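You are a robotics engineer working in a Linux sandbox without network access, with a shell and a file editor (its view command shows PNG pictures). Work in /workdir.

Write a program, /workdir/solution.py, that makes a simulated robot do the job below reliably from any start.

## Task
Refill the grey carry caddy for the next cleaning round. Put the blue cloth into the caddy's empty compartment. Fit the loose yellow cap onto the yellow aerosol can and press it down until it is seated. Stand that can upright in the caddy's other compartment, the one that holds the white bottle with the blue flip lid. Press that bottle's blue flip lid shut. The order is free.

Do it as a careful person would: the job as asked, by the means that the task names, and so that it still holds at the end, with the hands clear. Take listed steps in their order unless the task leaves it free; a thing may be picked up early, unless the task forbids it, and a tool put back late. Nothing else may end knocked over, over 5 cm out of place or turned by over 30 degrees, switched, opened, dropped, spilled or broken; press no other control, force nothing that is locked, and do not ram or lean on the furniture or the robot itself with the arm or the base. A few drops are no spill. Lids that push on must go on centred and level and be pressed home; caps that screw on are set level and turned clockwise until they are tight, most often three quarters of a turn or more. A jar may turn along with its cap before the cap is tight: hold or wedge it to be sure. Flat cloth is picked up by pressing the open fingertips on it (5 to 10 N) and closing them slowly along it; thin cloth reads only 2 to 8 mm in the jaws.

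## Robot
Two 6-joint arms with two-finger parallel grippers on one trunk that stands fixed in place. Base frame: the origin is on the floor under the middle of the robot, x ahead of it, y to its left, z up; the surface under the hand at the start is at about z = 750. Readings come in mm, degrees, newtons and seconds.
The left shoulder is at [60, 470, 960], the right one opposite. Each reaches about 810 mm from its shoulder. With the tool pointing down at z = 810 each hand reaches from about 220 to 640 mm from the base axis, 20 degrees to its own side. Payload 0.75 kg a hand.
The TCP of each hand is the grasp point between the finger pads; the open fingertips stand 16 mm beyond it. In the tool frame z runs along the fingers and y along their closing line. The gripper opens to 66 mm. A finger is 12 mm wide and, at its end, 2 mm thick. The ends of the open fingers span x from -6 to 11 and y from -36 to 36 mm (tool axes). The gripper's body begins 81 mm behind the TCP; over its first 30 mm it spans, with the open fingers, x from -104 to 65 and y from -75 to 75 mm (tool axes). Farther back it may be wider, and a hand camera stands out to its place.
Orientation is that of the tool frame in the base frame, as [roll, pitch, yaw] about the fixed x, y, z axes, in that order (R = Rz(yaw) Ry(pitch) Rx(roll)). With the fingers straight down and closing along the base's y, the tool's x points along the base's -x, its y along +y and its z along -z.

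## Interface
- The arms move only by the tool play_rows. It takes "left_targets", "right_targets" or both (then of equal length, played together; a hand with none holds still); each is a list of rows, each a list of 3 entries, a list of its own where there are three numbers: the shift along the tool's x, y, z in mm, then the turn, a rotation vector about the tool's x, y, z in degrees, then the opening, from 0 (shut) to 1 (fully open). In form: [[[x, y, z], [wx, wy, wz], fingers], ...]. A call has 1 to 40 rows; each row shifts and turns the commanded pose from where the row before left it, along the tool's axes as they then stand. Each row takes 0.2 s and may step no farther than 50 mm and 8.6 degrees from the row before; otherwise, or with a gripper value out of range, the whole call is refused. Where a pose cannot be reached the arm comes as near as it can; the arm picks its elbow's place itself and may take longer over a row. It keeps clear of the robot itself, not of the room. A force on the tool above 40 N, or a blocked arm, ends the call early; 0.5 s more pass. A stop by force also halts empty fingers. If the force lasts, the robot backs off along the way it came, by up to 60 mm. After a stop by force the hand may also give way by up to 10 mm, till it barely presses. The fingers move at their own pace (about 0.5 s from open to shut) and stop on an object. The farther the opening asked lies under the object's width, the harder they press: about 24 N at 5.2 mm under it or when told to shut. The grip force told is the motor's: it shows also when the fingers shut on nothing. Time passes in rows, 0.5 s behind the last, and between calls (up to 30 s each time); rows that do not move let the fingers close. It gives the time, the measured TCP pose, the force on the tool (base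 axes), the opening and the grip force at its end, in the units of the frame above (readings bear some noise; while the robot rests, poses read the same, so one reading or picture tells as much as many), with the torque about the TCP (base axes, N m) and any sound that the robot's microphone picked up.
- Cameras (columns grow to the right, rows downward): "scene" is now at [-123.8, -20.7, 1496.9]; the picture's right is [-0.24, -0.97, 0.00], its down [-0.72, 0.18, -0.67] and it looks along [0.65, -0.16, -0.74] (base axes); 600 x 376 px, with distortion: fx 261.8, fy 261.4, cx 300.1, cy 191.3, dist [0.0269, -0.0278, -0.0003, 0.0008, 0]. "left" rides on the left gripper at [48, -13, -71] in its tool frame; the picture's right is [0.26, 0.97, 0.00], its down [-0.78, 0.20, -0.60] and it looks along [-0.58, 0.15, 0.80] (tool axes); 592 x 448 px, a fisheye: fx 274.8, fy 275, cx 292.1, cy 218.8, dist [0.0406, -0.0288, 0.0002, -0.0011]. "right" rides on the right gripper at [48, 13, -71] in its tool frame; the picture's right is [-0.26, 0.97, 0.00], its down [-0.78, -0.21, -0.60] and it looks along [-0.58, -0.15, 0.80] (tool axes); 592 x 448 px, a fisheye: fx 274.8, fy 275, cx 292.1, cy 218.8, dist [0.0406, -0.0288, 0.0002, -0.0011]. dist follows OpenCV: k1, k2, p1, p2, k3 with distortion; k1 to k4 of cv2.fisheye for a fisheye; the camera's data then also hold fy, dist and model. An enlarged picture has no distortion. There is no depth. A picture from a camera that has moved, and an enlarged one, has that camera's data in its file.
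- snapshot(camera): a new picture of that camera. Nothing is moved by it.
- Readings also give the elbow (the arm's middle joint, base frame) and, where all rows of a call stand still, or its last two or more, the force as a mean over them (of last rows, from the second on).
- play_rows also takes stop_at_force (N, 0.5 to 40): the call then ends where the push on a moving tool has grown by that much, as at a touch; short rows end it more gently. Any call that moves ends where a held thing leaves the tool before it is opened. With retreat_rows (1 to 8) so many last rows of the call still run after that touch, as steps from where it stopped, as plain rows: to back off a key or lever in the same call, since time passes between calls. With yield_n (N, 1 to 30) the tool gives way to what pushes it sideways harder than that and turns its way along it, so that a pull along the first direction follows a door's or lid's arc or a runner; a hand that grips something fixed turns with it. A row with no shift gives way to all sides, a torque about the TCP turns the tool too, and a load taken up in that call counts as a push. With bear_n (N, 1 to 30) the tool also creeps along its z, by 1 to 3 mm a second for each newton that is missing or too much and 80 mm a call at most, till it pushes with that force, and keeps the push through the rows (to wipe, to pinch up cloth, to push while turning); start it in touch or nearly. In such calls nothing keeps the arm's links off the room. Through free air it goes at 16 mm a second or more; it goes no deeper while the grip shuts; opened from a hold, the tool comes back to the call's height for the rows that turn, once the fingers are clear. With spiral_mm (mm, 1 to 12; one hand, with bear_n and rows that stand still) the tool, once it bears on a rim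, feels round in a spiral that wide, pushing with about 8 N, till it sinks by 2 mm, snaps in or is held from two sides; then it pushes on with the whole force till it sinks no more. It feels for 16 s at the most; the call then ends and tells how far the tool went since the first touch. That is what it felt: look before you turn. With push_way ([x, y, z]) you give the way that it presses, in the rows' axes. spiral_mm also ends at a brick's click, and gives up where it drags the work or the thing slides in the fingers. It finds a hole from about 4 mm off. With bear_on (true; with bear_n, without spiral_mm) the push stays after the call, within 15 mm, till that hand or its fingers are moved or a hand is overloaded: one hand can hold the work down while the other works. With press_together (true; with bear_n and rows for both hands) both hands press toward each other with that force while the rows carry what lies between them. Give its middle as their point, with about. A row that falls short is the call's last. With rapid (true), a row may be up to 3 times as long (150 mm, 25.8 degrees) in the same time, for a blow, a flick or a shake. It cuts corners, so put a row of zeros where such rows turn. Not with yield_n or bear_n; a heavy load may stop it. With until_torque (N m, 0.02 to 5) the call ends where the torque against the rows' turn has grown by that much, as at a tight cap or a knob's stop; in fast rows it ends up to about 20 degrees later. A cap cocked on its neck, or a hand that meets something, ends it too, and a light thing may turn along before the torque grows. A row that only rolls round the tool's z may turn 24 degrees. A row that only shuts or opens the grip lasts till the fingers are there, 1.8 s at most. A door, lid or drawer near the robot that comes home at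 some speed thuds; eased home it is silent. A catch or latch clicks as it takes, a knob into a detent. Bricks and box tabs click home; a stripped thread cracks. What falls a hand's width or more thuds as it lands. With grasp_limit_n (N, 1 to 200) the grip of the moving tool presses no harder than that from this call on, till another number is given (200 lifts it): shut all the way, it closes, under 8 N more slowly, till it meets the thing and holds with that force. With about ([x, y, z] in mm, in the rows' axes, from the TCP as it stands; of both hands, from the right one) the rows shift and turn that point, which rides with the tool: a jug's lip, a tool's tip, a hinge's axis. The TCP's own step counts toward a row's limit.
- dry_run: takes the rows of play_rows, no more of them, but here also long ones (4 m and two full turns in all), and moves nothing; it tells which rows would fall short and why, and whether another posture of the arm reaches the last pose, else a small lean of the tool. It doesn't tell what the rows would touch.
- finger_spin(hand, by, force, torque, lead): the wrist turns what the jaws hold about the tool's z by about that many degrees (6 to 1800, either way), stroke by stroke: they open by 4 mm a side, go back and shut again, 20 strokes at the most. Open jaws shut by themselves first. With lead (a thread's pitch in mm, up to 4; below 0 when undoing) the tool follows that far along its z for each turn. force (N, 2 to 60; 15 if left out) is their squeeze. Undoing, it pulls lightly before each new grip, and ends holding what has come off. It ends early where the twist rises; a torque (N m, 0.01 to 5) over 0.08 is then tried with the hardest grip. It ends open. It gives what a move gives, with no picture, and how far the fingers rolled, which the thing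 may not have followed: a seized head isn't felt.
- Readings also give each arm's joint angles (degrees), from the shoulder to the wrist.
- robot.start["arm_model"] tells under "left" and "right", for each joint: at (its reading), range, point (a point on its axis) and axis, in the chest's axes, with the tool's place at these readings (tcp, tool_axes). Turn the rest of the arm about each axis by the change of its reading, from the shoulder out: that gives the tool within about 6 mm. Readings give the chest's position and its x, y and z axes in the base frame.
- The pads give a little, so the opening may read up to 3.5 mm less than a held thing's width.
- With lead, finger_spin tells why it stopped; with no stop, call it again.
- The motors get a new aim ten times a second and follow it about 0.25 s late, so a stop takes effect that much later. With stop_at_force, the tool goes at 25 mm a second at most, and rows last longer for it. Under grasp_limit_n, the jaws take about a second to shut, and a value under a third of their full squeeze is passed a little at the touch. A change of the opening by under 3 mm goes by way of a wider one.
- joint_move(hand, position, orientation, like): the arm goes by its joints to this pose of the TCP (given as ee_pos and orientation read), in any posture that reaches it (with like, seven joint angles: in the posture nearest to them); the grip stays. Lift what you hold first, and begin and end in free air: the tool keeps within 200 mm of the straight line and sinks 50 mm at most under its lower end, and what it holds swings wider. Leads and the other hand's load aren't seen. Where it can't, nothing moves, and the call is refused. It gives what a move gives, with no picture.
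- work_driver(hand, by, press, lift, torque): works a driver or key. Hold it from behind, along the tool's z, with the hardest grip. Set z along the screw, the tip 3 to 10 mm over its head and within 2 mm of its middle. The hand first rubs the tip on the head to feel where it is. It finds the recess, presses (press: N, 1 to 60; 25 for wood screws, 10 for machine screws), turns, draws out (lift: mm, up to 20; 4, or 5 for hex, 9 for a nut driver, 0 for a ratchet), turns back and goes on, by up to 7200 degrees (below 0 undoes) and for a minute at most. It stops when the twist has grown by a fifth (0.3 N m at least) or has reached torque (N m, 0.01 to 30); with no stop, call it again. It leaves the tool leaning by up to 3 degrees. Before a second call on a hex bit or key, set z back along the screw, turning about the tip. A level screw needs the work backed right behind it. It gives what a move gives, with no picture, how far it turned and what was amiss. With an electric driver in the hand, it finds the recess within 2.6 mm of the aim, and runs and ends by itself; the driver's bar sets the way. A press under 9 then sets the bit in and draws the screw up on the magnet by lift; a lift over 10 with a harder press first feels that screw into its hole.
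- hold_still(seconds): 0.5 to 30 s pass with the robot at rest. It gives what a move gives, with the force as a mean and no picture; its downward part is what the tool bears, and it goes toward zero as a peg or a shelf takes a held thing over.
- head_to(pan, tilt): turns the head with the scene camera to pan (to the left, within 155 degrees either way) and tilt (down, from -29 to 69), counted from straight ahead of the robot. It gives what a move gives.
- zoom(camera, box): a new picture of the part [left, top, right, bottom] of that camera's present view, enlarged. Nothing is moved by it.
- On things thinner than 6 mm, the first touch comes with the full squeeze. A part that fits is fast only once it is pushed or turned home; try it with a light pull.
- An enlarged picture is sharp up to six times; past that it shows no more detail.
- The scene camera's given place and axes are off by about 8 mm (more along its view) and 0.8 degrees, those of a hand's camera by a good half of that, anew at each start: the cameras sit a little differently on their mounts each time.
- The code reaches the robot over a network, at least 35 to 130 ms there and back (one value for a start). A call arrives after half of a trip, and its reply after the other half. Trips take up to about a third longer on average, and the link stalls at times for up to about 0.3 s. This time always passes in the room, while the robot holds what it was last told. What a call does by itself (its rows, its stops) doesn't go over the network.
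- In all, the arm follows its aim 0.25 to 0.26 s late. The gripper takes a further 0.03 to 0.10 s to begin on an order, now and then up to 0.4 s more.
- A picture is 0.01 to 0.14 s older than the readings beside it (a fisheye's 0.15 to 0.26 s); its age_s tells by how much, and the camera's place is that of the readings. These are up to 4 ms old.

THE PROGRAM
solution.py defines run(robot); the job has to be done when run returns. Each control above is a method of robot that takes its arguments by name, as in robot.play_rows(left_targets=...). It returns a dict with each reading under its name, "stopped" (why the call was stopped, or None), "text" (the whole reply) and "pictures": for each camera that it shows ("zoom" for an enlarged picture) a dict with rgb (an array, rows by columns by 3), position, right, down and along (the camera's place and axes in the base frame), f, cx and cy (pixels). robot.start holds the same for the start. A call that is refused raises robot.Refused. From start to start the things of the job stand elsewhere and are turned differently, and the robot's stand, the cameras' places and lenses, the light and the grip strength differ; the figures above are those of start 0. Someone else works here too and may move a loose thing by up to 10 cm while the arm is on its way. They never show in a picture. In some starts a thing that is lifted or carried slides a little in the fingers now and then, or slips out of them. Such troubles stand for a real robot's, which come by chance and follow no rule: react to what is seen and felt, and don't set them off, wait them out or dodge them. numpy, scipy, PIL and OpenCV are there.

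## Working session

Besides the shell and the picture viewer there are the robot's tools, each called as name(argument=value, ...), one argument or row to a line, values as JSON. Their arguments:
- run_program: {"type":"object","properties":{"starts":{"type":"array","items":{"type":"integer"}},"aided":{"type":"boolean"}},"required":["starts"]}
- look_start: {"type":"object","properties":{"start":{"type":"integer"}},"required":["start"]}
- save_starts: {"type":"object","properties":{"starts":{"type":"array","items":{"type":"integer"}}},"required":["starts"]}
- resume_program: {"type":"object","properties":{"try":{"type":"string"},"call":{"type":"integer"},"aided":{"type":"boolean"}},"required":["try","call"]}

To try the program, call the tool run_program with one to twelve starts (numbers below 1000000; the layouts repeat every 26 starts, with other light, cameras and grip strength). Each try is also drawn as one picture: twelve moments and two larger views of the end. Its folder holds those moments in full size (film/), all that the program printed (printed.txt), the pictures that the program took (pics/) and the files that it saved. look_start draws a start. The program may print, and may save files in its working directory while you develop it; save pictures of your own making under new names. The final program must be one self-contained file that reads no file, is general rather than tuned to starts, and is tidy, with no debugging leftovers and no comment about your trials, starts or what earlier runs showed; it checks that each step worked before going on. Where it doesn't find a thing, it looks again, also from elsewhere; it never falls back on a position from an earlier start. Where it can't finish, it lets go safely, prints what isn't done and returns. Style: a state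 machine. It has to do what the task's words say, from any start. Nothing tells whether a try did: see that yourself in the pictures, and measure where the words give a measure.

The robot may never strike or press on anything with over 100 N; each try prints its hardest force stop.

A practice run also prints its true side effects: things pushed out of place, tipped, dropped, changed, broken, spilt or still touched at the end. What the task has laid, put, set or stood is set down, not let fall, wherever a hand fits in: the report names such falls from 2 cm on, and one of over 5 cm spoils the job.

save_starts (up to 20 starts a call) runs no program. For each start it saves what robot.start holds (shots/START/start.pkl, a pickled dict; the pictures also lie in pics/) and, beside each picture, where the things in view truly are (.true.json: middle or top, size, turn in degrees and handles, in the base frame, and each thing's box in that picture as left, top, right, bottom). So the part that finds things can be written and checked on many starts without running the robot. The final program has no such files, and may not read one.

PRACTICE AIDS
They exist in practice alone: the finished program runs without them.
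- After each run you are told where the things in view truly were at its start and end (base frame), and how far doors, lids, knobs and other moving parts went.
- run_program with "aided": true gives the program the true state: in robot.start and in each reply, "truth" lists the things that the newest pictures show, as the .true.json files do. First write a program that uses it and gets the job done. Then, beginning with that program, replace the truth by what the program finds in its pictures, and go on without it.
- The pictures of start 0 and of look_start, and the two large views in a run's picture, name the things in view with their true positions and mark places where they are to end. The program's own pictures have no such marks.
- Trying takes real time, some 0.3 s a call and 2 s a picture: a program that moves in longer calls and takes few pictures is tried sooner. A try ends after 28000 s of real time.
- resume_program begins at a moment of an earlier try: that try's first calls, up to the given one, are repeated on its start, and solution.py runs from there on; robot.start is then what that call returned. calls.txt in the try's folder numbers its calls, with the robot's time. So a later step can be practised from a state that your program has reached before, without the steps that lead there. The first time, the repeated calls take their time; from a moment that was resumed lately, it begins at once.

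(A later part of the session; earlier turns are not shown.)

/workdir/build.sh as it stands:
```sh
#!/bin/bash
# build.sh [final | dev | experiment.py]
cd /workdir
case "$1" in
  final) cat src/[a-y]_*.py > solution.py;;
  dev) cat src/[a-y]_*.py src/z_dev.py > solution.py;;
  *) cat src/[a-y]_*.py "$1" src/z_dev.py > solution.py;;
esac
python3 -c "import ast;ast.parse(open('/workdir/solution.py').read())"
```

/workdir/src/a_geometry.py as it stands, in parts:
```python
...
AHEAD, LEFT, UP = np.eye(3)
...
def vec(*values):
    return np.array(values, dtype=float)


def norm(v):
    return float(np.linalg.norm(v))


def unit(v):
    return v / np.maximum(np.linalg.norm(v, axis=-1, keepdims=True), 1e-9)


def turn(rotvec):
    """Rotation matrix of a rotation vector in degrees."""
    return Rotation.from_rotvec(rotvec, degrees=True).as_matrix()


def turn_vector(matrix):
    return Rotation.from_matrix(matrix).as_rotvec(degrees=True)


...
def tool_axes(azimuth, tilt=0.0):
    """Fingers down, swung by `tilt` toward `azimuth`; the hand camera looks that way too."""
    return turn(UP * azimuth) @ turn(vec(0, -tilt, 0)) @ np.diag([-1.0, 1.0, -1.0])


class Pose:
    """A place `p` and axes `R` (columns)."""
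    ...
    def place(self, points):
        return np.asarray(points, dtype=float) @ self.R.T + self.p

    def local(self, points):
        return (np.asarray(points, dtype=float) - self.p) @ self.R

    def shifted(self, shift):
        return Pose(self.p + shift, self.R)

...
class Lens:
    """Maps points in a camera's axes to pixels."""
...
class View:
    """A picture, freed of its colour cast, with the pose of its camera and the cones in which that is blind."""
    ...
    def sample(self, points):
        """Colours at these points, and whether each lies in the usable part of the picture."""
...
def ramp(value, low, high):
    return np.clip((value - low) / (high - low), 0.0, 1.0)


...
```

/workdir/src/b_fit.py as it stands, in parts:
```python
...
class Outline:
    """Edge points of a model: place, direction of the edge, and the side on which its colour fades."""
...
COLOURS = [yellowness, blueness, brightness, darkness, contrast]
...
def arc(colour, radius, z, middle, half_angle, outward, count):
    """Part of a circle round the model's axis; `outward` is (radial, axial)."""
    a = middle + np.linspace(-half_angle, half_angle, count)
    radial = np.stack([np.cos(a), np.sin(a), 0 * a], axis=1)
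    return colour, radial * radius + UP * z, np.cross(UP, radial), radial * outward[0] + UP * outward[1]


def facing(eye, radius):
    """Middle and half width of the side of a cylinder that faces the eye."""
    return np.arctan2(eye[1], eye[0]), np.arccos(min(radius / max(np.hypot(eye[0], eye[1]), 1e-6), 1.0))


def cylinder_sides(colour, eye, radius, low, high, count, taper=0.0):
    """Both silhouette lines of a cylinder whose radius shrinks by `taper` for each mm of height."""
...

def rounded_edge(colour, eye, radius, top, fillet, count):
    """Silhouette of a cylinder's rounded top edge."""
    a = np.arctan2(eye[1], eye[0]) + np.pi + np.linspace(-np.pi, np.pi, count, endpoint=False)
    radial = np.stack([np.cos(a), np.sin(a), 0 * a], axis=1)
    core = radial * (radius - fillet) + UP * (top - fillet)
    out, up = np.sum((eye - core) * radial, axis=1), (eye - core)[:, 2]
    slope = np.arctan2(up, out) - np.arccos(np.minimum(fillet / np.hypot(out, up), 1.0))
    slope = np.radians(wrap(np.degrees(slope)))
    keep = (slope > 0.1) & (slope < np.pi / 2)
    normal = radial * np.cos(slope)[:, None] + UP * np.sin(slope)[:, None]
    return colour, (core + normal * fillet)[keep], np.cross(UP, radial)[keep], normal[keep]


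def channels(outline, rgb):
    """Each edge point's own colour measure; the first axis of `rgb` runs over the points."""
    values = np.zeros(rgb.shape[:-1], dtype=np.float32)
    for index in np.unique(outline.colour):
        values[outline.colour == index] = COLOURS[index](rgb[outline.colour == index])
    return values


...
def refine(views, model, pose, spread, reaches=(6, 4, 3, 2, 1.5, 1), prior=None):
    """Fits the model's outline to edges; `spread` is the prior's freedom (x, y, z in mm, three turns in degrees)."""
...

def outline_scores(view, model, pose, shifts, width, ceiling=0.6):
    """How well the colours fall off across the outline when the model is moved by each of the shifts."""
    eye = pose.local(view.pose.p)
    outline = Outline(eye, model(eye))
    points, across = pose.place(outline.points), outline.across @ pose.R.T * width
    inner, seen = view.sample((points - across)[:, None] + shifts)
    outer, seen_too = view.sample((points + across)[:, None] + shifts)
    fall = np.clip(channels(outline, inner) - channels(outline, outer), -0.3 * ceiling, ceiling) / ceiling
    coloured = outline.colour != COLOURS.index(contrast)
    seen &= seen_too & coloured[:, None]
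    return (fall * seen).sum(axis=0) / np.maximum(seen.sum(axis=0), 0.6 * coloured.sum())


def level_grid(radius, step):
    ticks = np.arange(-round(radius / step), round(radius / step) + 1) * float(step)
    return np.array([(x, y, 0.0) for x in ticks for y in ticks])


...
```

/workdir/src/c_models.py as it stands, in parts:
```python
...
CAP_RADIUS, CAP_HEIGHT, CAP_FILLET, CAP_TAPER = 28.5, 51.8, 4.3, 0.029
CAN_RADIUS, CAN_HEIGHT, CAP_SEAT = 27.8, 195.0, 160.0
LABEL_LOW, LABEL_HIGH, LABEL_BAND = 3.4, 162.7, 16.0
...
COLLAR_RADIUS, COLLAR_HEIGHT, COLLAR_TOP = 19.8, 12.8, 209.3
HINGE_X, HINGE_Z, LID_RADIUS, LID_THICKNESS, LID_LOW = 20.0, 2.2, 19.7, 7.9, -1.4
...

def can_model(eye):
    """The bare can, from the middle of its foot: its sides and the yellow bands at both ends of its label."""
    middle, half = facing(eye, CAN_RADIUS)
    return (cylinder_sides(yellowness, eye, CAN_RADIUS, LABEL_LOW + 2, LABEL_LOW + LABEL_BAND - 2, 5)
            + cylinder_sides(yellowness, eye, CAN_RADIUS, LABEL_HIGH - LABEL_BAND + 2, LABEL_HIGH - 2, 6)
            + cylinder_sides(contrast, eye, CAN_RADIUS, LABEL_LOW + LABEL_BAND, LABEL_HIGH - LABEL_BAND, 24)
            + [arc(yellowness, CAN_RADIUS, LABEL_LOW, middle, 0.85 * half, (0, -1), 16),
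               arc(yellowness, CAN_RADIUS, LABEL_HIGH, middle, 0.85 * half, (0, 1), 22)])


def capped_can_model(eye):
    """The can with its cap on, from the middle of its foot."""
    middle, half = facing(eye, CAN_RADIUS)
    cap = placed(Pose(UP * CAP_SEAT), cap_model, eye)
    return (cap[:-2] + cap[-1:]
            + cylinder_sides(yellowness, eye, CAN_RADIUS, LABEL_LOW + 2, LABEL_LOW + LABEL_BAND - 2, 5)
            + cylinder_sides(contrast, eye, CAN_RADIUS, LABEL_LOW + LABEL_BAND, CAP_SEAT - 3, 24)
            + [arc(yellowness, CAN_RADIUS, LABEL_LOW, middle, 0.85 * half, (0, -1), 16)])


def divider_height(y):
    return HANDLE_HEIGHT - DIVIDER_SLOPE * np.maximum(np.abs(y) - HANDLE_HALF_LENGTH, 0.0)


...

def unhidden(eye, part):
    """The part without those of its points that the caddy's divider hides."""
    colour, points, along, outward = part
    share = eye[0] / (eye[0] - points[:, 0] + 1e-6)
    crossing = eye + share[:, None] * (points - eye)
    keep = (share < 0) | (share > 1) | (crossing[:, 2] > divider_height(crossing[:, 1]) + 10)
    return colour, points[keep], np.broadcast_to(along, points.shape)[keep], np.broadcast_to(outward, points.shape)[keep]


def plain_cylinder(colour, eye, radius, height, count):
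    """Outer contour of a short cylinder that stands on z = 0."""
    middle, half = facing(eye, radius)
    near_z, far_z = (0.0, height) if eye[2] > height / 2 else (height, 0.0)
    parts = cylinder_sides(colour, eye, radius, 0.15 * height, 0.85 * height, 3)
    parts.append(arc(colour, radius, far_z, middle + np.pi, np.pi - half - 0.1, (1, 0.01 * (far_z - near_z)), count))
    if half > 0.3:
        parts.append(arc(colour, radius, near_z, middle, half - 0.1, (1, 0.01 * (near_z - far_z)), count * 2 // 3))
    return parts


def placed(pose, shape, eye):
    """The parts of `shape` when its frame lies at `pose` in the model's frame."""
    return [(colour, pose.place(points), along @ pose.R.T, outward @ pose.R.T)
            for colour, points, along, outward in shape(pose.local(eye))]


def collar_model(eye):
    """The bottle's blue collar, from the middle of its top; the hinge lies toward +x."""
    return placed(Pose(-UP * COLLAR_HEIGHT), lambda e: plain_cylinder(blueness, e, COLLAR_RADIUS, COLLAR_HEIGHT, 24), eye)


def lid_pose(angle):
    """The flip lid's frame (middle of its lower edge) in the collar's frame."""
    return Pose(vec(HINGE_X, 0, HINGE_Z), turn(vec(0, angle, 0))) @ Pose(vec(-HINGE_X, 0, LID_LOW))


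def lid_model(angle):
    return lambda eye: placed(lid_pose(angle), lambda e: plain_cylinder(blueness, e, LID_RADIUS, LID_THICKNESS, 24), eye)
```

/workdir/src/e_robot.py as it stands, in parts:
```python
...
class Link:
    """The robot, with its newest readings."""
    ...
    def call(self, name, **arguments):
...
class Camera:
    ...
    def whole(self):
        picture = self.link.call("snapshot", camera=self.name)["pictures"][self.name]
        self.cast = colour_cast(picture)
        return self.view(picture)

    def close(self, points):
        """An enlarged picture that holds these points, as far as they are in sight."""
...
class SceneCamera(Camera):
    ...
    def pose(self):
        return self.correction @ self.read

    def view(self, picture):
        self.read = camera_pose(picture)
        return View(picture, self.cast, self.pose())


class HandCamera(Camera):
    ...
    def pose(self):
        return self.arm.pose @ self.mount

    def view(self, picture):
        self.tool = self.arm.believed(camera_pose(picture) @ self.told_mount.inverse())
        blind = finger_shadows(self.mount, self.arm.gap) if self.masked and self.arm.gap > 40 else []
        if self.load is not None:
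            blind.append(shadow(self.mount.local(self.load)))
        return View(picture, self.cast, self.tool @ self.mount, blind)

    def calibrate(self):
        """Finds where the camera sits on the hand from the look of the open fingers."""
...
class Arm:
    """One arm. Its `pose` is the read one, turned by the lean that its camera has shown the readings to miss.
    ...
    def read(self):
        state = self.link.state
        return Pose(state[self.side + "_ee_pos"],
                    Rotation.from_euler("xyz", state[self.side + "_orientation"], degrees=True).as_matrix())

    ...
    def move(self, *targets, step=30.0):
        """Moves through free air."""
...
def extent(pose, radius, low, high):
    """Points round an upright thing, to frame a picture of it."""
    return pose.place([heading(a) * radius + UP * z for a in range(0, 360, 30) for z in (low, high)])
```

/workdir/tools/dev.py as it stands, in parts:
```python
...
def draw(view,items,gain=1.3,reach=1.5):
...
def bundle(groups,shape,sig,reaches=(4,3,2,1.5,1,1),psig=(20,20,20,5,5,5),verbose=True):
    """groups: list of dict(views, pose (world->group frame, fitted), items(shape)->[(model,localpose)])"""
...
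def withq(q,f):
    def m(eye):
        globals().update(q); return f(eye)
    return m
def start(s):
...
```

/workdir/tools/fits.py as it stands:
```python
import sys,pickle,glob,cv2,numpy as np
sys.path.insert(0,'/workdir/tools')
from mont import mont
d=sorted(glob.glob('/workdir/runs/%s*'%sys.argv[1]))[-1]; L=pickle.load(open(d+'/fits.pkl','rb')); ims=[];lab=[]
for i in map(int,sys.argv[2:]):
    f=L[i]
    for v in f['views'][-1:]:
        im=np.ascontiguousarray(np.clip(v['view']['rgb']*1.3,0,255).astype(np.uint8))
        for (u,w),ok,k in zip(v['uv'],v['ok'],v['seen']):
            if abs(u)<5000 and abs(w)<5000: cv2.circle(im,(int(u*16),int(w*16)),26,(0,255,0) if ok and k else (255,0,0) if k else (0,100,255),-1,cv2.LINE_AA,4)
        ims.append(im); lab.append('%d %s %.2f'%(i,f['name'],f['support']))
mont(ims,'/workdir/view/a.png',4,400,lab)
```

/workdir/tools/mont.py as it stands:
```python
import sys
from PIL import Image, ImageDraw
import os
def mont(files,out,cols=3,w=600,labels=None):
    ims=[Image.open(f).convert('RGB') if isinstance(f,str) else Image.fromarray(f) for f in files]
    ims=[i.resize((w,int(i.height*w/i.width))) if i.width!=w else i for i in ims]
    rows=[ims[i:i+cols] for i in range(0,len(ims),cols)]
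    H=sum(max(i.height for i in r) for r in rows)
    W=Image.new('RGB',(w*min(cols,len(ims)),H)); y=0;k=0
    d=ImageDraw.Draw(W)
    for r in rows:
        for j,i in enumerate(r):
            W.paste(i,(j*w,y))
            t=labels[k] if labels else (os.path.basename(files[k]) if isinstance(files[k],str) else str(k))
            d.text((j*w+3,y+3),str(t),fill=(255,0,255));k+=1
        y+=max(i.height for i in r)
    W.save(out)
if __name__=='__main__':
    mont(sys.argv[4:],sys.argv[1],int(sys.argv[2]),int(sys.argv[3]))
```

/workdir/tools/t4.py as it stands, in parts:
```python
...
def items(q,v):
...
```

```bash
cd /workdir && sed -e 's/ M \[[^]]*\]//' -e 's/ q6.*[0-9]  $//' runs/009*/printed.txt | cut -c1-170 | head -102; python3 tools/fits.py 009 8 10 12 13 14 15 16 19
```

```text
   #3 5.0 l16 [393.0, 233.2, 892.4] [179.5, 7.4, 159.9] F [1.5, -1.5, 5.5] gap 66.0 0.0
      fit0 fingers_model [1.1 0.9 0. ] tilt [-0.   0.1 -0.2] sup 0.82 vis 0.96 from [1. 1. 0.]
calib True [ 46.5 -13.9 -72.2]
      fit1 cap_model [425.9 218.4 749.1] tilt [ 1.2 -2.3 -0. ] sup 0.88 vis 1.00 from [424. 216. 750.]
      fit2 cap_model [425.1 218.2 751.3] tilt [-0.  -2.9  0. ] sup 0.76 vis 1.00 from [425.9 218.4 749.1]
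   #8 7.7 l7 [418.7, 219.7, 831.2] [179.0, 10.8, 159.9] F [-10.7, 8.8, 3.5] gap 66.0 0.1
   #9 8.6 l2 [419.0, 218.6, 831.7] [179.1, 10.7, 159.6] F [-12.3, 10.2, 1.4] gap 66.0 0.0
  err [-0.1 -0.5 -0.5]
      fit3 cap_model [418.2 215.1 750.1] tilt [-0.   0.4  0. ] sup 0.95 vis 1.00 from [422.  214.2 749.9]
      fit4 cap_model [418.1 215.3 750.8] tilt [-0.3  0.1  0. ] sup 0.81 vis 1.00 from [418.2 215.1 750.1]
   #12 9.8 l2 [421.2, 214.6, 830.2] [179.4, 11.0, 160.1] F [-1.7, 2.4, 3.3] gap 66.0 0.0
   #13 10.7 l2 [417.4, 217.8, 826.9] [179.1, 10.4, 160.0] F [10.6, -9.6, -5.8] gap 66.0 0.2
   #14 11.7 l2 [419.5, 217.0, 828.3] [179.3, 10.6, 159.5] F [-3.0, -0.1, -8.6] gap 66.0 0.0
   #15 12.7 l2 [418.3, 217.8, 827.5] [179.3, 10.6, 160.1] F [14.9, -9.5, -6.8] gap 66.0 0.0
   #16 13.6 l2 [419.6, 216.6, 830.0] [179.2, 10.7, 159.9] F [-1.8, 2.5, -8.8] gap 66.0 0.0
  err [0.3 0.  1. ]
   #17 15.2 l5 [421.1, 215.5, 794.2] [179.4, 11.2, 159.9] F [2.3, -2.5, 6.9] gap 66.0 0.1
   #18 16.1 l2 [420.5, 215.9, 791.4] [179.3, 11.0, 159.9] F [2.0, -1.8, 6.1] gap 66.0 0.1
  err [ 0.3 -0.4  0.4]
      fit5 cap_model [418.9 215.6 750.1] tilt [ 0.  -0.3  0. ] sup 0.84 vis 0.94 from [418.2 215.7 750.7]
cap - tip [ -0.6   0.5 -25. ]
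   #20 17.7 l1 [420.7, 216.0, 791.0] [179.5, 10.9, 159.8] F [1.3, -2.5, 6.5] gap 55.9 29.1
   #21 20.5 l11 [418.9, 215.8, 1037.4] [179.7, 10.4, 159.7] F [0.2, 1.5, -8.4] gap 55.9 29.4
      fit6 cap_model [417.  214.7 997. ] tilt [-0.4 -0.   0. ] sup 0.94 vis 0.78 from [ 418.8  215.5 1000.1]
held [ 6.7 -1.4 39.7] [ -7.2  -0.1 -56.8]
   #23 22.3 l6 [273.7, 239.0, 1044.2] [178.2, 9.9, 134.5] F [10.7, -10.6, 3.8] gap 55.9 29.4
      fit7 can_model [219.9 159.5 744.6] tilt [0.7 2.  0. ] sup 0.60 vis 1.00 from [226. 158. 750.]
      fit8 can_model [223.1 160.  748.8] tilt [ 0.2  1.2 -0. ] sup 0.44 vis 1.00 from [219.9 159.5 744.6]
   #26 24.4 l6 [267.1, 208.7, 1001.8] [178.4, 8.9, 134.5] F [2.2, -0.8, 6.9] gap 55.9 29.5
   #27 25.4 l2 [265.6, 208.4, 1001.8] [179.3, 8.3, 135.2] F [-7.7, 8.6, -6.6] gap 55.9 28.9
   #28 26.3 l2 [267.3, 208.3, 1004.2] [178.6, 8.8, 134.8] F [2.4, -1.4, -8.0] gap 55.9 29.2
   #29 27.3 l2 [266.4, 207.8, 1005.2] [179.1, 9.1, 134.9] F [6.2, -9.0, 0.0] gap 55.9 29.0
   #30 28.3 l2 [267.1, 210.4, 1002.7] [178.5, 8.5, 134.7] F [1.0, -1.2, 5.3] gap 55.9 28.2
  err [ 0.5  1.9 -0.7]
      fit9 can_model [225.  158.1 743.6] tilt [ 0.3  0.9 -0. ] sup 0.64 vis 0.87 from [229.  159.1 748.1]
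      fit10 can_model [226.1 159.1 748.2] tilt [ 0.1  0.6 -0. ] sup 0.60 vis 0.86 from [225.  158.1 743.6]
   #33 31.7 l13 [172.8, 116.7, 1000.0] [178.8, 7.8, 134.4] F [-2.6, 14.5, -5.6] gap 55.9 29.5
   #34 32.6 l2 [174.5, 115.2, 1003.0] [179.1, 8.1, 135.0] F [-0.7, 0.6, -9.2] gap 55.9 29.1
   #35 33.6 l2 [174.6, 115.3, 1003.0] [179.4, 8.5, 135.1] F [3.7, -16.7, 3.6] gap 55.9 28.8
  err [ 0.3 -0.7 -0.2]
      fit11 can_model [224.6 154.8 746.5] tilt [-2.5 -0.6 -0. ] sup 0.46 vis 0.58 from [220.7 154.6 747.9]
      fit12 can_model [223.6 154.8 745.1] tilt [-0.9  0.3  0. ] sup 0.43 vis 0.59 from [224.6 154.8 746.5]
other side [-3.8  0.1 -2. ]
   #38 36.0 l8 [251.4, 136.9, 1004.9] [-179.8, 8.6, 135.1] F [-7.4, 11.7, -5.0] gap 55.9 28.9
   #39 37.0 l2 [253.1, 137.5, 1003.8] [179.9, 8.7, 134.6] F [0.1, -2.9, 7.0] gap 55.9 28.5
   #40 38.0 l2 [251.9, 137.6, 1002.6] [179.9, 8.6, 135.1] F [0.9, -1.8, 6.6] gap 55.9 28.9
  err [-0.2  0.4 -0.6]
   #42 39.4 l4 [231.3, 158.1, 993.2] [179.8, 8.5, 135.1] F [8.6, -13.6, 4.0] gap 55.9 29.2
  err [ 0.4 -0.3 -0. ]
      fit13 can_model [236.7 153.8 738.6] tilt [-2.4 -3.3 -0. ] sup 0.52 vis 1.00 from [228.7 158.6 747.9]
can [ 8.  -4.7 -9.4]
   #45 40.7 l3 [230.6, 158.7, 974.0] [-179.8, 8.7, 135.0] F [0.3, -1.7, 7.3] gap 55.9 28.9
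   #46 41.6 l2 [230.5, 159.3, 972.4] [179.9, 8.4, 135.0] F [-3.9, 9.1, -1.9] gap 55.9 28.8
   #47 42.6 l2 [231.3, 157.8, 973.6] [179.9, 8.6, 134.8] F [-5.4, 12.2, -3.2] gap 55.9 28.5
   #48 43.6 l2 [230.2, 157.8, 973.3] [-179.8, 8.6, 135.1] F [8.2, -13.8, 1.3] gap 55.9 28.5
   #49 44.5 l2 [231.7, 159.0, 973.1] [-179.8, 8.6, 135.1] F [6.0, -13.8, 1.1] gap 55.9 28.8
  err [ 0.8  0.6 -0.1]
      fit14 can_model [230.6 163.1 746.1] tilt [ 0.6 -1.5 -0. ] sup 0.59 vis 1.00 from [228.7 158.6 747.9]
can [ 1.9  4.5 -1.9]
   #52 45.6 l2 [231.2, 158.6, 963.8] [179.8, 8.8, 135.1] F [2.6, -1.6, 8.2] gap 55.9 29.3
  err [0.3 0.2 0.6]
      fit15 can_model [230.9 162.7 745.9] tilt [ 0.6 -1.6 -0. ] sup 0.56 vis 1.00 from [228.7 158.6 747.9]
can [ 2.2  4.2 -2. ]
   #55 46.8 l2 [230.4, 158.5, 961.1] [-179.9, 8.5, 135.1] F [-1.6, -0.6, 4.6] gap 55.9 29.4
cap bottom [ -0.6   0.1 172.9] lag [-0.   0.  -0.   0.1 -0.1  0.1]
   #56 47.7 l2 [230.9, 158.9, 958.6] [179.9, 8.5, 135.0] F [0.9, -2.0, 7.1] gap 55.9 29.4
cap bottom [  0.    0.6 170.4] lag [-0.  -0.   0.  -0.1 -0.1  0. ]
   #57 48.7 l2 [230.5, 158.7, 957.0] [-179.9, 8.7, 134.9] F [0.3, -1.5, 7.1] gap 55.9 28.4
cap bottom [ -0.4   0.2 168.8] lag [-0.   0.2 -0.1  0.1  0.  -0.1]
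   #58 49.6 l2 [231.2, 158.3, 955.8] [-179.8, 9.0, 135.0] F [-2.8, 1.6, 8.3] gap 55.9 29.2
cap bottom [  0.4  -0.4 167.6] lag [-0.1  0.4 -0.   0.1  0.1 -0.1]
   #60 50.6 l2 [231.4, 157.5, 955.6] [-180.0, 9.2, 135.0] F [1.8, -0.2, 12.7] gap 55.9 29.5
cap bottom [  0.8  -1.2 167.4] lag [ 0.1  0.4  0.3 -0.2 -0.2  0.2]
   #61 51.8 l3 [232.8, 156.9, 954.8] [-179.8, 9.6, 134.9] F [-0.8, -2.8, 17.0] gap 55.9 29.0 q6 59.3  ['heard: snap']
cap bottom [  2.3  -2.1 166.6] lag [-0.1  0.6  0.4 -0.1 -0.  -0.2]
   #62 53.0 l3 [232.8, 156.0, 954.6] [-179.7, 9.9, 134.9] F [2.6, -3.5, 20.1] gap 55.9 28.8
cap bottom [  2.4  -3.2 166.4] lag [-0.1  0.8  0.6 -0.1 -0.1 -0.2]
   #63 54.3 l4 [232.6, 154.1, 954.0] [-179.3, 10.3, 135.0] F [1.4, -4.5, 22.0] gap 55.9 28.9
cap bottom [  2.2  -5.5 165.8] lag [-0.   1.   0.8  0.2  0.1 -0.2]
   #65 55.7 l4 [233.6, 153.7, 953.0] [-179.4, 10.8, 134.9] F [3.6, -4.6, 24.0] gap 55.9 28.6
cap bottom [  3.5  -6.1 164.8] lag [-0.   1.2  0.7 -0.1  0.3 -0.1]
   #66 57.3 l5 [232.6, 154.3, 950.2] [-179.4, 10.7, 134.9] F [-0.6, 1.5, 19.9] gap 55.9 28.7
cap bottom [  2.5  -5.5 162. ] lag [ 0.1  1.3  0.6 -0.1  0.3 -0.1]
   #67 58.6 l4 [233.1, 154.3, 949.4] [-179.3, 11.0, 135.1] F [-0.1, -3.5, 25.1] gap 55.9 29.5
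cap bottom [  3.1  -5.7 161.2] lag [ 0.   1.6  0.5 -0.1  0.3  0.1]
   #68 60.2 l5 [234.1, 153.7, 948.9] [-179.1, 11.3, 135.0] F [-0.9, -1.3, 25.2] gap 55.9 28.8
cap bottom [  4.1  -6.5 160.7] lag [-0.2  1.8  0.7  0.1  0.4 -0.3]
   #70 61.8 l5 [233.9, 153.5, 947.5] [-179.1, 11.4, 135.0] F [-0.8, 0.9, 24.7] gap 55.9 29.6
cap bottom [  4.   -6.8 159.3] lag [-0.1  1.9  0.7  0.   0.3 -0.2]
   #71 63.4 l5 [234.0, 153.5, 944.7] [-179.2, 11.2, 135.0] F [-1.8, 0.4, 24.9] gap 55.9 29.1
cap bottom [  4.   -6.6 156.5] lag [-0.1  1.8  0.9  0.   0.  -0.2]
   #72 64.9 l5 [233.9, 153.4, 942.8] [-179.2, 11.3, 135.0] F [-0.4, 0.9, 26.6] gap 55.9 29.5
cap bottom [  4.   -6.8 154.6] lag [-0.   1.9  0.9 -0.   0.  -0.1]
   #73 66.5 l5 [233.8, 153.2, 939.9] [-179.2, 11.3, 135.0] F [-2.5, 1.0, 25.3] gap 56.0 28.6
cap bottom [  3.9  -7.  151.7] lag [-0.   1.9  0.8 -0.1  0.1 -0.1]
   #75 68.1 l5 [233.4, 153.4, 935.8] [-179.2, 11.1, 135.0] F [-2.4, 1.3, 24.5] gap 55.9 29.3
cap bottom [  3.4  -6.7 147.6] lag [ 0.   1.7  0.7  0.   0.2 -0.1]
   #76 69.7 l5 [233.1, 153.7, 933.2] [-179.2, 11.3, 134.9] F [-0.3, 0.3, 26.1] gap 55.9 28.9
cap bottom [  3.2  -6.5 145. ] lag [ 0.1  1.9  0.4 -0.1  0.5 -0.1]
      fit16 cap_model [230.3 155.5 891.4] tilt [ -1.   -3.2 -25. ] sup 0.51 vis 0.84 from [231.8 152.1 892.9]
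held [10.5 -0.5 40.4] [ -6.7  -1.8 -56.9]
   #78 70.7 l2 [233.1, 153.8, 933.2] [-179.3, 11.3, 134.9] F [0.1, 0.3, 7.3] gap 55.9 29.4
```

View /workdir/view/a.png

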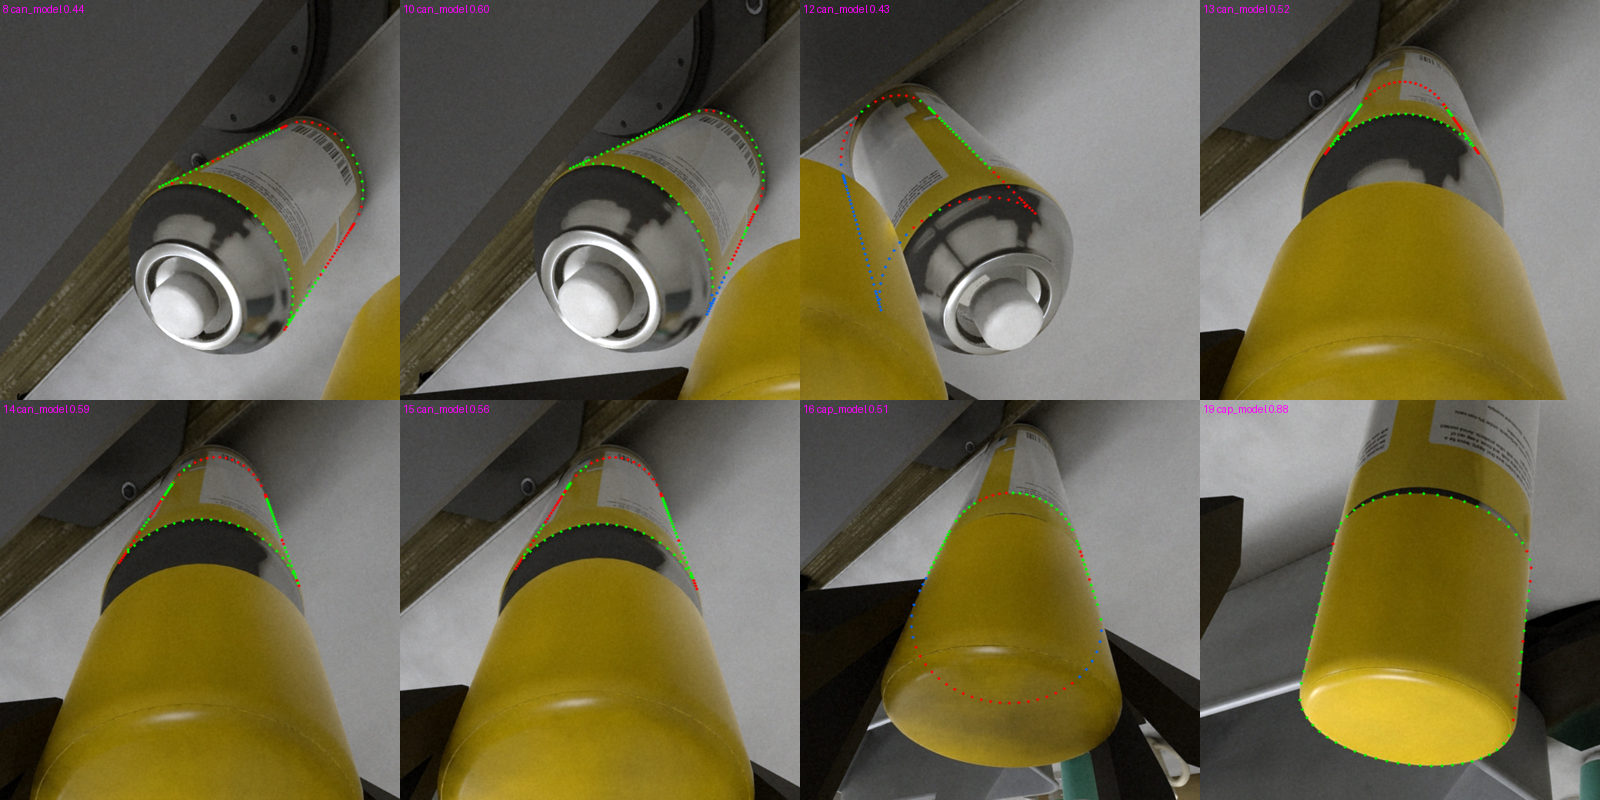

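```bash
cd /workdir && cat >> tools/dev.py <<'EOF'
_FITS={}
def logged(run,i):
    if run not in _FITS: _FITS[run]=pickle.load(open(sorted(glob.glob('/workdir/runs/%s*'%run))[-1]+'/fits.pkl','rb'))
    f=_FITS[run][i]; vs=[]
    for v in f['views']:
        w=View.__new__(View); w.lens=Lens.__new__(Lens); w.lens.__dict__.update(v['view']['lens']); w.rgb=v['view']['rgb'].astype(np.float32); w.blind=v['view']['blind']; w.pose=Pose(*v['pose'])
        w.usable=np.ones(w.rgb.shape[:2],np.uint8)
        if w.lens.model=='fisheye':
            r,c=np.indices(w.usable.shape); w.usable[np.hypot(c-w.lens.centre[0],r-w.lens.centre[1])>1.09*w.lens.focal[0]]=0
        vs.append(w)
    return vs,Pose(*f['start']),Pose(*f['fit'])
EOF
python3 - <<'EOF'
s=open('/workdir/src/b_fit.py').read()
s=s.replace('''def rounded_edge(colour, eye, radius, top, fillet, count):
    """Silhouette of a cylinder's rounded top edge."""''','''def rounded_edge(colour, eye, radius, top, fillet, count, slopes=(0.1, np.pi / 2)):
    """Silhouette of a cylinder's rounded top edge, where its surface faces upward by an angle within `slopes`."""''')
s=s.replace("keep = (slope > 0.1) & (slope < np.pi / 2)","keep = (slope > slopes[0]) & (slope < slopes[1])")
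open('/workdir/src/b_fit.py','w').write(s)
s=open('/workdir/src/c_models.py').read()
s=s.replace("CAN_RADIUS, CAN_HEIGHT, CAP_SEAT = 27.8, 195.0, 160.0","""CAN_RADIUS, CAN_HEIGHT, CAP_SEAT = 27.8, 195.0, 164.2
DOME_TOP, DOME_FILLET, RING_RADIUS, RING_TOP, RING_FILLET, NOZZLE_RADIUS = 181.0, 18.0, 16.0, 184.0, 1.5, 8.0
FOOT_RADIUS, FOOT_TOP, FOOT_FILLET = 28.0, 3.0, 1.5""")
a=s.index('def can_model'); b=s.index('def capped_can_model')
s=s[:a]+'''def can_model(eye):
    """The bare can, from the middle of its foot: its sides, its label's ends, its dome, ring and nozzle."""
    middle, half = facing(eye, CAN_RADIUS)
    return (cylinder_sides(yellowness, eye, CAN_RADIUS, LABEL_HIGH - LABEL_BAND + 2, LABEL_HIGH - 2, 4)
            + cylinder_sides(contrast, eye, CAN_RADIUS, LABEL_LOW, LABEL_HIGH - LABEL_BAND, 18)
            + [arc(yellowness, CAN_RADIUS, LABEL_HIGH, middle, 0.85 * half, (0, 1), 26),
               rounded_edge(contrast, eye, FOOT_RADIUS, FOOT_TOP, FOOT_FILLET, 36, (-np.pi / 2, -0.05)),
               rounded_edge(contrast, eye, CAN_RADIUS, DOME_TOP, DOME_FILLET, 48, (0.0, 0.7)),
               rounded_edge(brightness, eye, RING_RADIUS, RING_TOP, RING_FILLET, 32, (-1.2, 0.6)),
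               rounded_edge(brightness, eye, NOZZLE_RADIUS, CAN_HEIGHT, 1.5, 20)])


'''+s[b:]
open('/workdir/src/c_models.py','w').write(s)
EOF
cat > tools/t7.py <<'EOF'
exec(open('/workdir/tools/dev.py').read())
G=[]
for i,init in ((8,None),(10,None),(12,(230,160,748)),(13,(229,159,748)),(14,(229,159,748))):
    vs,st,ft=logged('009',i); p=ft if init is None else Pose(init)
    best=None
    for d in level_grid(6,3):
        f=refine(vs[-1:],can_model,p.shifted(d),(20,20,6,2,2,.01),(4,3,2,1.5,1,1))
        if best is None or f.support>best.support: best=f
    print(i,best.pose.p,turn_vector(best.pose.R),best.support,best.pose.place(UP*164))
    G.append(dict(views=vs[-1:],pose=best.pose,items=lambda q,v:[(withq(q,can_model),Pose((0,0,0)))]))
sh={k:globals()[k] for k in 'DOME_TOP DOME_FILLET RING_RADIUS RING_TOP RING_FILLET NOZZLE_RADIUS CAN_HEIGHT FOOT_RADIUS FOOT_TOP'.split()}
sh=bundle(G,sh,{k:(.5 if k in('RING_FILLET','FOOT_TOP') else 3) for k in sh},reaches=(2,1.5,1,1,.7,.7)); globals().update(sh)
for g in G: print(g['pose'].p,turn_vector(g['pose'].R),g['pose'].place(UP*164))
mont([draw(g['views'][0],[(can_model,g['pose'])]) for g in G],'/workdir/view/a.png',3,520)
EOF
python3 tools/t7.py
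```

```text
8 [221.33 161.13 750.47] [ 0.4   1.84 -0.  ] 0.722972972972973 [226.61 159.99 914.38]
10 [225.81 159.17 745.77] [ 0.39  0.79 -0.  ] 0.7132352941176471 [228.06 158.05 909.75]
12 [221.77 160.77 747.26] [-0.69  0.27 -0.  ] 0.6915887850467289 [222.55 162.74 911.25]
13 [226.1  163.31 745.94] [ 0.65  0.11 -0.  ] 0.8780487804878049 [226.42 161.44 909.93]
14 [225.41 163.13 746.33] [ 0.65  0.22 -0.  ] 0.9 [226.03 161.27 910.31]
{'DOME_TOP': '189.861+-0.76', 'DOME_FILLET': '33.567+-1.06', 'RING_RADIUS': '16.463+-0.04', 'RING_TOP': '184.146+-0.36', 'RING_FILLET': '0.447+-0.32', 'NOZZLE_RADIUS': '7.915+-0.12', 'CAN_HEIGHT': '195.436+-0.28', 'FOOT_RADIUS': '28.281+-0.11', 'FOOT_TOP': '3.020+-0.47'} inl 0.87
[221.56 160.72 748.53] [ 0.46  1.72 -0.  ] [226.48 159.4  912.45]
[226.15 159.28 747.89] [ 0.2   0.57 -0.  ] [227.78 158.71 911.88]
[222.93 161.33 746.63] [-0.55 -0.02  0.  ] [222.88 162.91 910.62]
[226.02 163.11 747.27] [ 0.57  0.08 -0.  ] [226.25 161.49 911.26]
[225.68 163.08 746.73] [ 0.63  0.1  -0.  ] [225.96 161.28 910.72]
```

View /workdir/view/a.png

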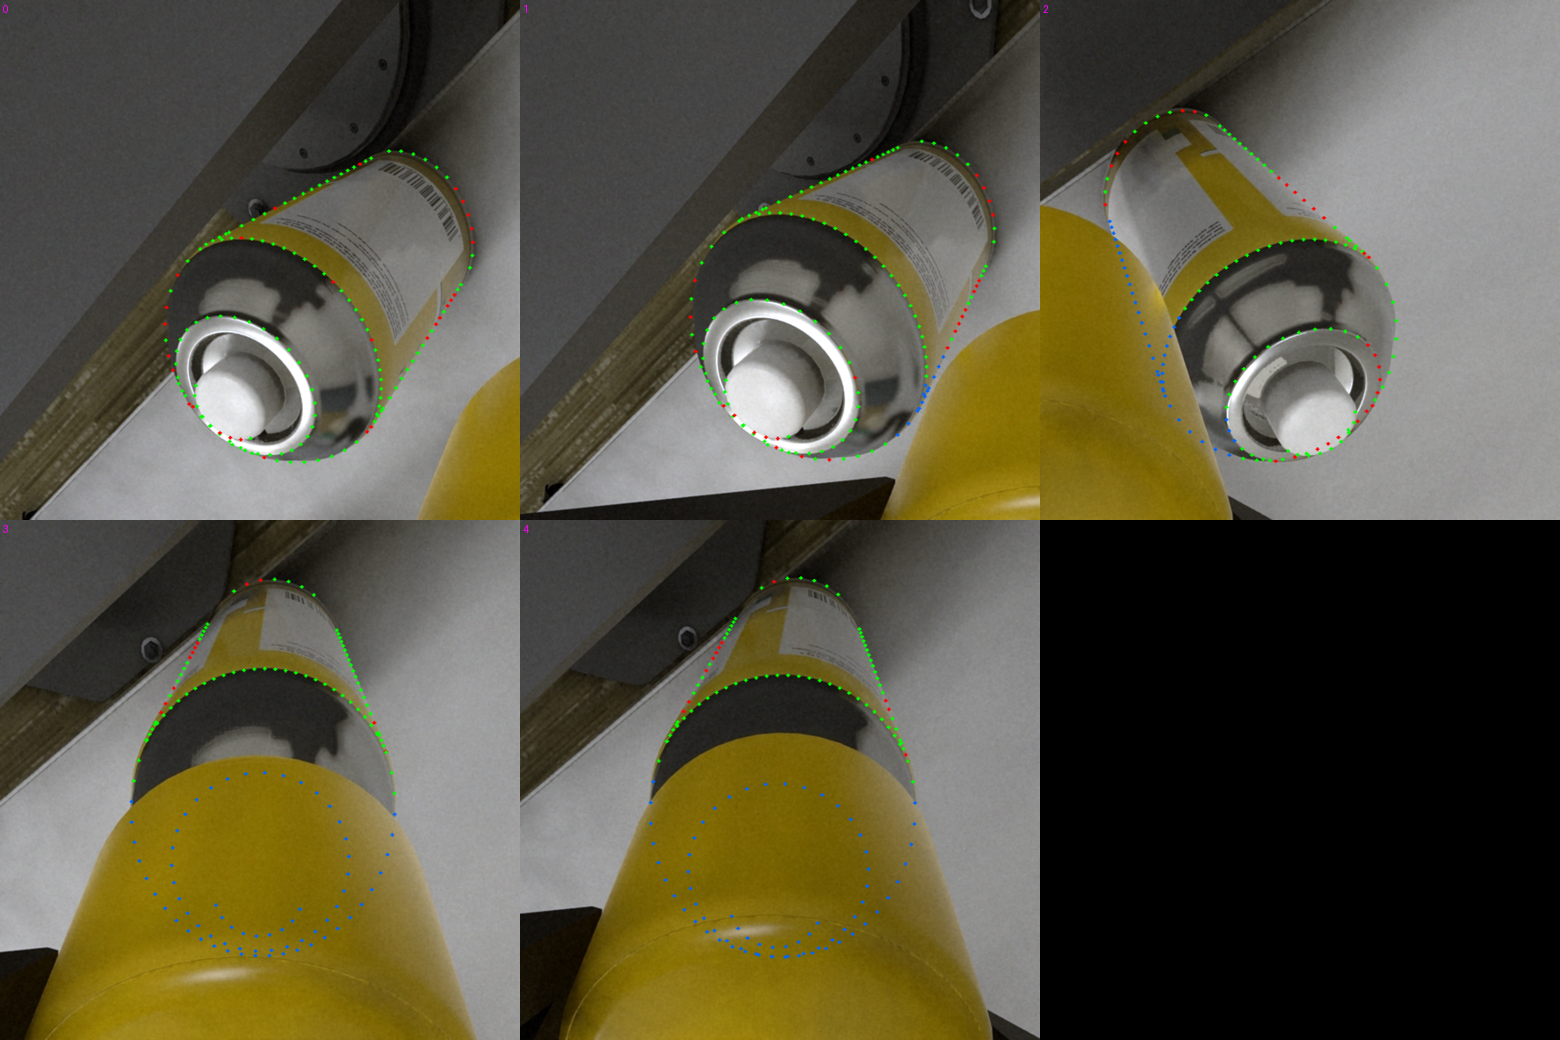

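```bash
cd /workdir && python3 - <<'EOF'
s=open('src/c_models.py').read()
s=s.replace("CAN_RADIUS, CAN_HEIGHT, CAP_SEAT = 27.8, 195.0, 164.2","CAN_RADIUS, CAN_HEIGHT, CAP_SEAT = 27.8, 195.4, 164.2")
s=s.replace("""DOME_TOP, DOME_FILLET, RING_RADIUS, RING_TOP, RING_FILLET, NOZZLE_RADIUS = 181.0, 18.0, 16.0, 184.0, 1.5, 8.0
FOOT_RADIUS, FOOT_TOP, FOOT_FILLET = 28.0, 3.0, 1.5""","""DOME_TOP, DOME_FILLET, RING_RADIUS, RING_TOP, NOZZLE_RADIUS, FOOT_RADIUS = 189.8, 33.5, 16.5, 184.1, 7.9, 28.3""")
a=s.index('def can_model'); b=s.index('def divider_height')
s=s[:a]+'''def can_body(eye):
    """The can's sides and foot, from the middle of its foot."""
    return (cylinder_sides(contrast, eye, CAN_RADIUS, LABEL_LOW, LABEL_HIGH - LABEL_BAND, 18)
            + [rounded_edge(contrast, eye, FOOT_RADIUS, 3.0, 1.5, 36, (-np.pi / 2, -0.05))])


def can_model(eye):
    """The bare can, with its label's yellow upper end, its dome, ring and nozzle."""
    middle, half = facing(eye, CAN_RADIUS)
    return (can_body(eye) + cylinder_sides(yellowness, eye, CAN_RADIUS, LABEL_HIGH - LABEL_BAND + 2, LABEL_HIGH - 2, 4)
            + [arc(yellowness, CAN_RADIUS, LABEL_HIGH, middle, 0.85 * half, (0, 1), 26),
               rounded_edge(contrast, eye, CAN_RADIUS, DOME_TOP, DOME_FILLET, 48, (0.1, 0.8)),
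               rounded_edge(brightness, eye, RING_RADIUS, RING_TOP, 0.5, 32, (-1.2, 0.8)),
               rounded_edge(brightness, eye, NOZZLE_RADIUS, CAN_HEIGHT, 1.5, 20)])


def seated_cap_model(eye):
    """The cap where it sits on the can; its lower edge shows only as a seam."""
    *sides, (_, *seam), top = placed(Pose(UP * CAP_SEAT), cap_model, eye)
    return sides + [(contrast, *seam), top]


def capped_can_model(eye):
    return can_body(eye) + seated_cap_model(eye)


'''+s[b:]
a=s.index('def collar_model')
s=s[:a]+'''def lid_pose(angle):
    """The flip lid's frame (middle of its lower edge) in the collar's frame."""
    return Pose(vec(HINGE_X, 0, HINGE_Z), turn(LEFT * angle)) @ Pose(vec(-HINGE_X, 0, LID_LOW))


def flip_top_model(angle):
    """The bottle's blue collar with its lid open by this angle, from the middle of its top; the hinge is toward +x."""
    discs = [(Pose(-UP * COLLAR_HEIGHT), COLLAR_RADIUS, COLLAR_HEIGHT), (lid_pose(angle), LID_RADIUS, LID_THICKNESS)]

    def model(eye):
        parts = []
        for (pose, radius, height), (other, other_radius, other_height) in (discs, discs[::-1]):
            for part in placed(pose, lambda e: plain_cylinder(blueness, e, radius, height, 24), eye):
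                rays = other.local(part[1][:, None] + unit(part[1] - eye)[:, None] * np.arange(-60, 60, 1.5)[:, None])
                parts.append(thinned(part, cylinder_distance(rays, other_radius, other_height).min(axis=1) > 1.0))
        return parts
    return model


def cylinder_distance(points, radius, height):
    """How far the points lie from a cylinder that stands on z = 0 (below 0 inside it)."""
    radial = np.hypot(points[..., 0], points[..., 1]) - radius
    axial = np.abs(points[..., 2] - height / 2) - height / 2
    return np.hypot(np.maximum(radial, 0), np.maximum(axial, 0)) + np.minimum(np.maximum(radial, axial), 0)
'''
a=s.index('def unhidden'); b=s.index('def plain_cylinder')
s=s[:a]+'''def unhidden(eye, part):
    """The part without those of its points that the caddy's divider hides."""
    share = eye[0] / (eye[0] - part[1][:, 0] + 1e-6)
    crossing = eye + share[:, None] * (part[1] - eye)
    return thinned(part, (share < 0) | (share > 1) | (crossing[:, 2] > divider_height(crossing[:, 1]) + 10))


def thinned(part, keep):
    return (part[0], *(np.broadcast_to(column, part[1].shape)[keep] for column in part[1:]))


'''+s[b:]
open('src/c_models.py','w').write(s)

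s=open('src/b_fit.py').read()
a=s.index('def outline_scores'); b=s.index('def level_grid')
s=s[:a]+'''def outline_scores(view, model, pose, shifts, width, ceiling=0.6):
    """How well the colours fall off across the outline when the model is moved by each of the shifts."""
    eye = pose.local(view.pose.p)
    outline = Outline(eye, model(eye))
    points, across = pose.place(outline.points), outline.across @ pose.R.T * width
    inner, seen = view.sample((points - across)[:, None] + shifts)
    outer, seen_too = view.sample((points + across)[:, None] + shifts)
    fall = np.clip(channels(outline, inner) - channels(outline, outer), -0.3 * ceiling, ceiling) / ceiling
    change = 0.4 * ramp(np.linalg.norm(np.sqrt(inner + 4) - np.sqrt(outer + 4), axis=2), 0.3, 2.5)
    fall = np.where((outline.colour == COLOURS.index(contrast))[:, None], change, fall)
    seen &= seen_too
    return (fall * seen).sum(axis=0) / np.maximum(seen.sum(axis=0), 0.6 * len(points))


'''+s[b:]
open('src/b_fit.py','w').write(s)
EOF
cat > exp3.py <<'EOF'

import pickle
def run(robot):
    global VERBOSE
    VERBOSE = False
    link = Link(robot); scene = SceneCamera(link); L, R = Arm(link, 'left'), Arm(link, 'right')
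    T = {t['name']: t for t in robot.start['truth']}
    cad = vec(*T['carry caddy']['centre'][:2], 750)
    R.move(Pose((250, -500, 1150), tool_axes(0, 0))); L.move(Pose((280, 500, 1130), tool_axes(0, 0)))
    link.call('head_to', pan=0, tilt=52)
    out = dict(whole=scene.whole())
    out['left'] = scene.close(extent(Pose((360, 220, 750)), 250, 0, 150))
    out['caddy'] = scene.close(extent(Pose(cad), 230, 60, 180))
    out['top'] = scene.close(extent(Pose(cad + [58, -110, 209]), 60, -20, 50))
    L.move(Pose((270, 330, 1130), tool_axes(-35, 0)))
    out['calibL'] = L.camera.calibrate()
    out['survey'] = L.camera.whole()
    pickle.dump({k: {**v.__dict__, 'lens': v.lens.__dict__, 'pose': (v.pose.p, v.pose.R), 'rgb': v.rgb.astype(np.float16)} if isinstance(v, View) else v for k, v in out.items()}, open('views.pkl', 'wb'))
EOF
./build.sh exp3.py
```

```text
(no output)
```

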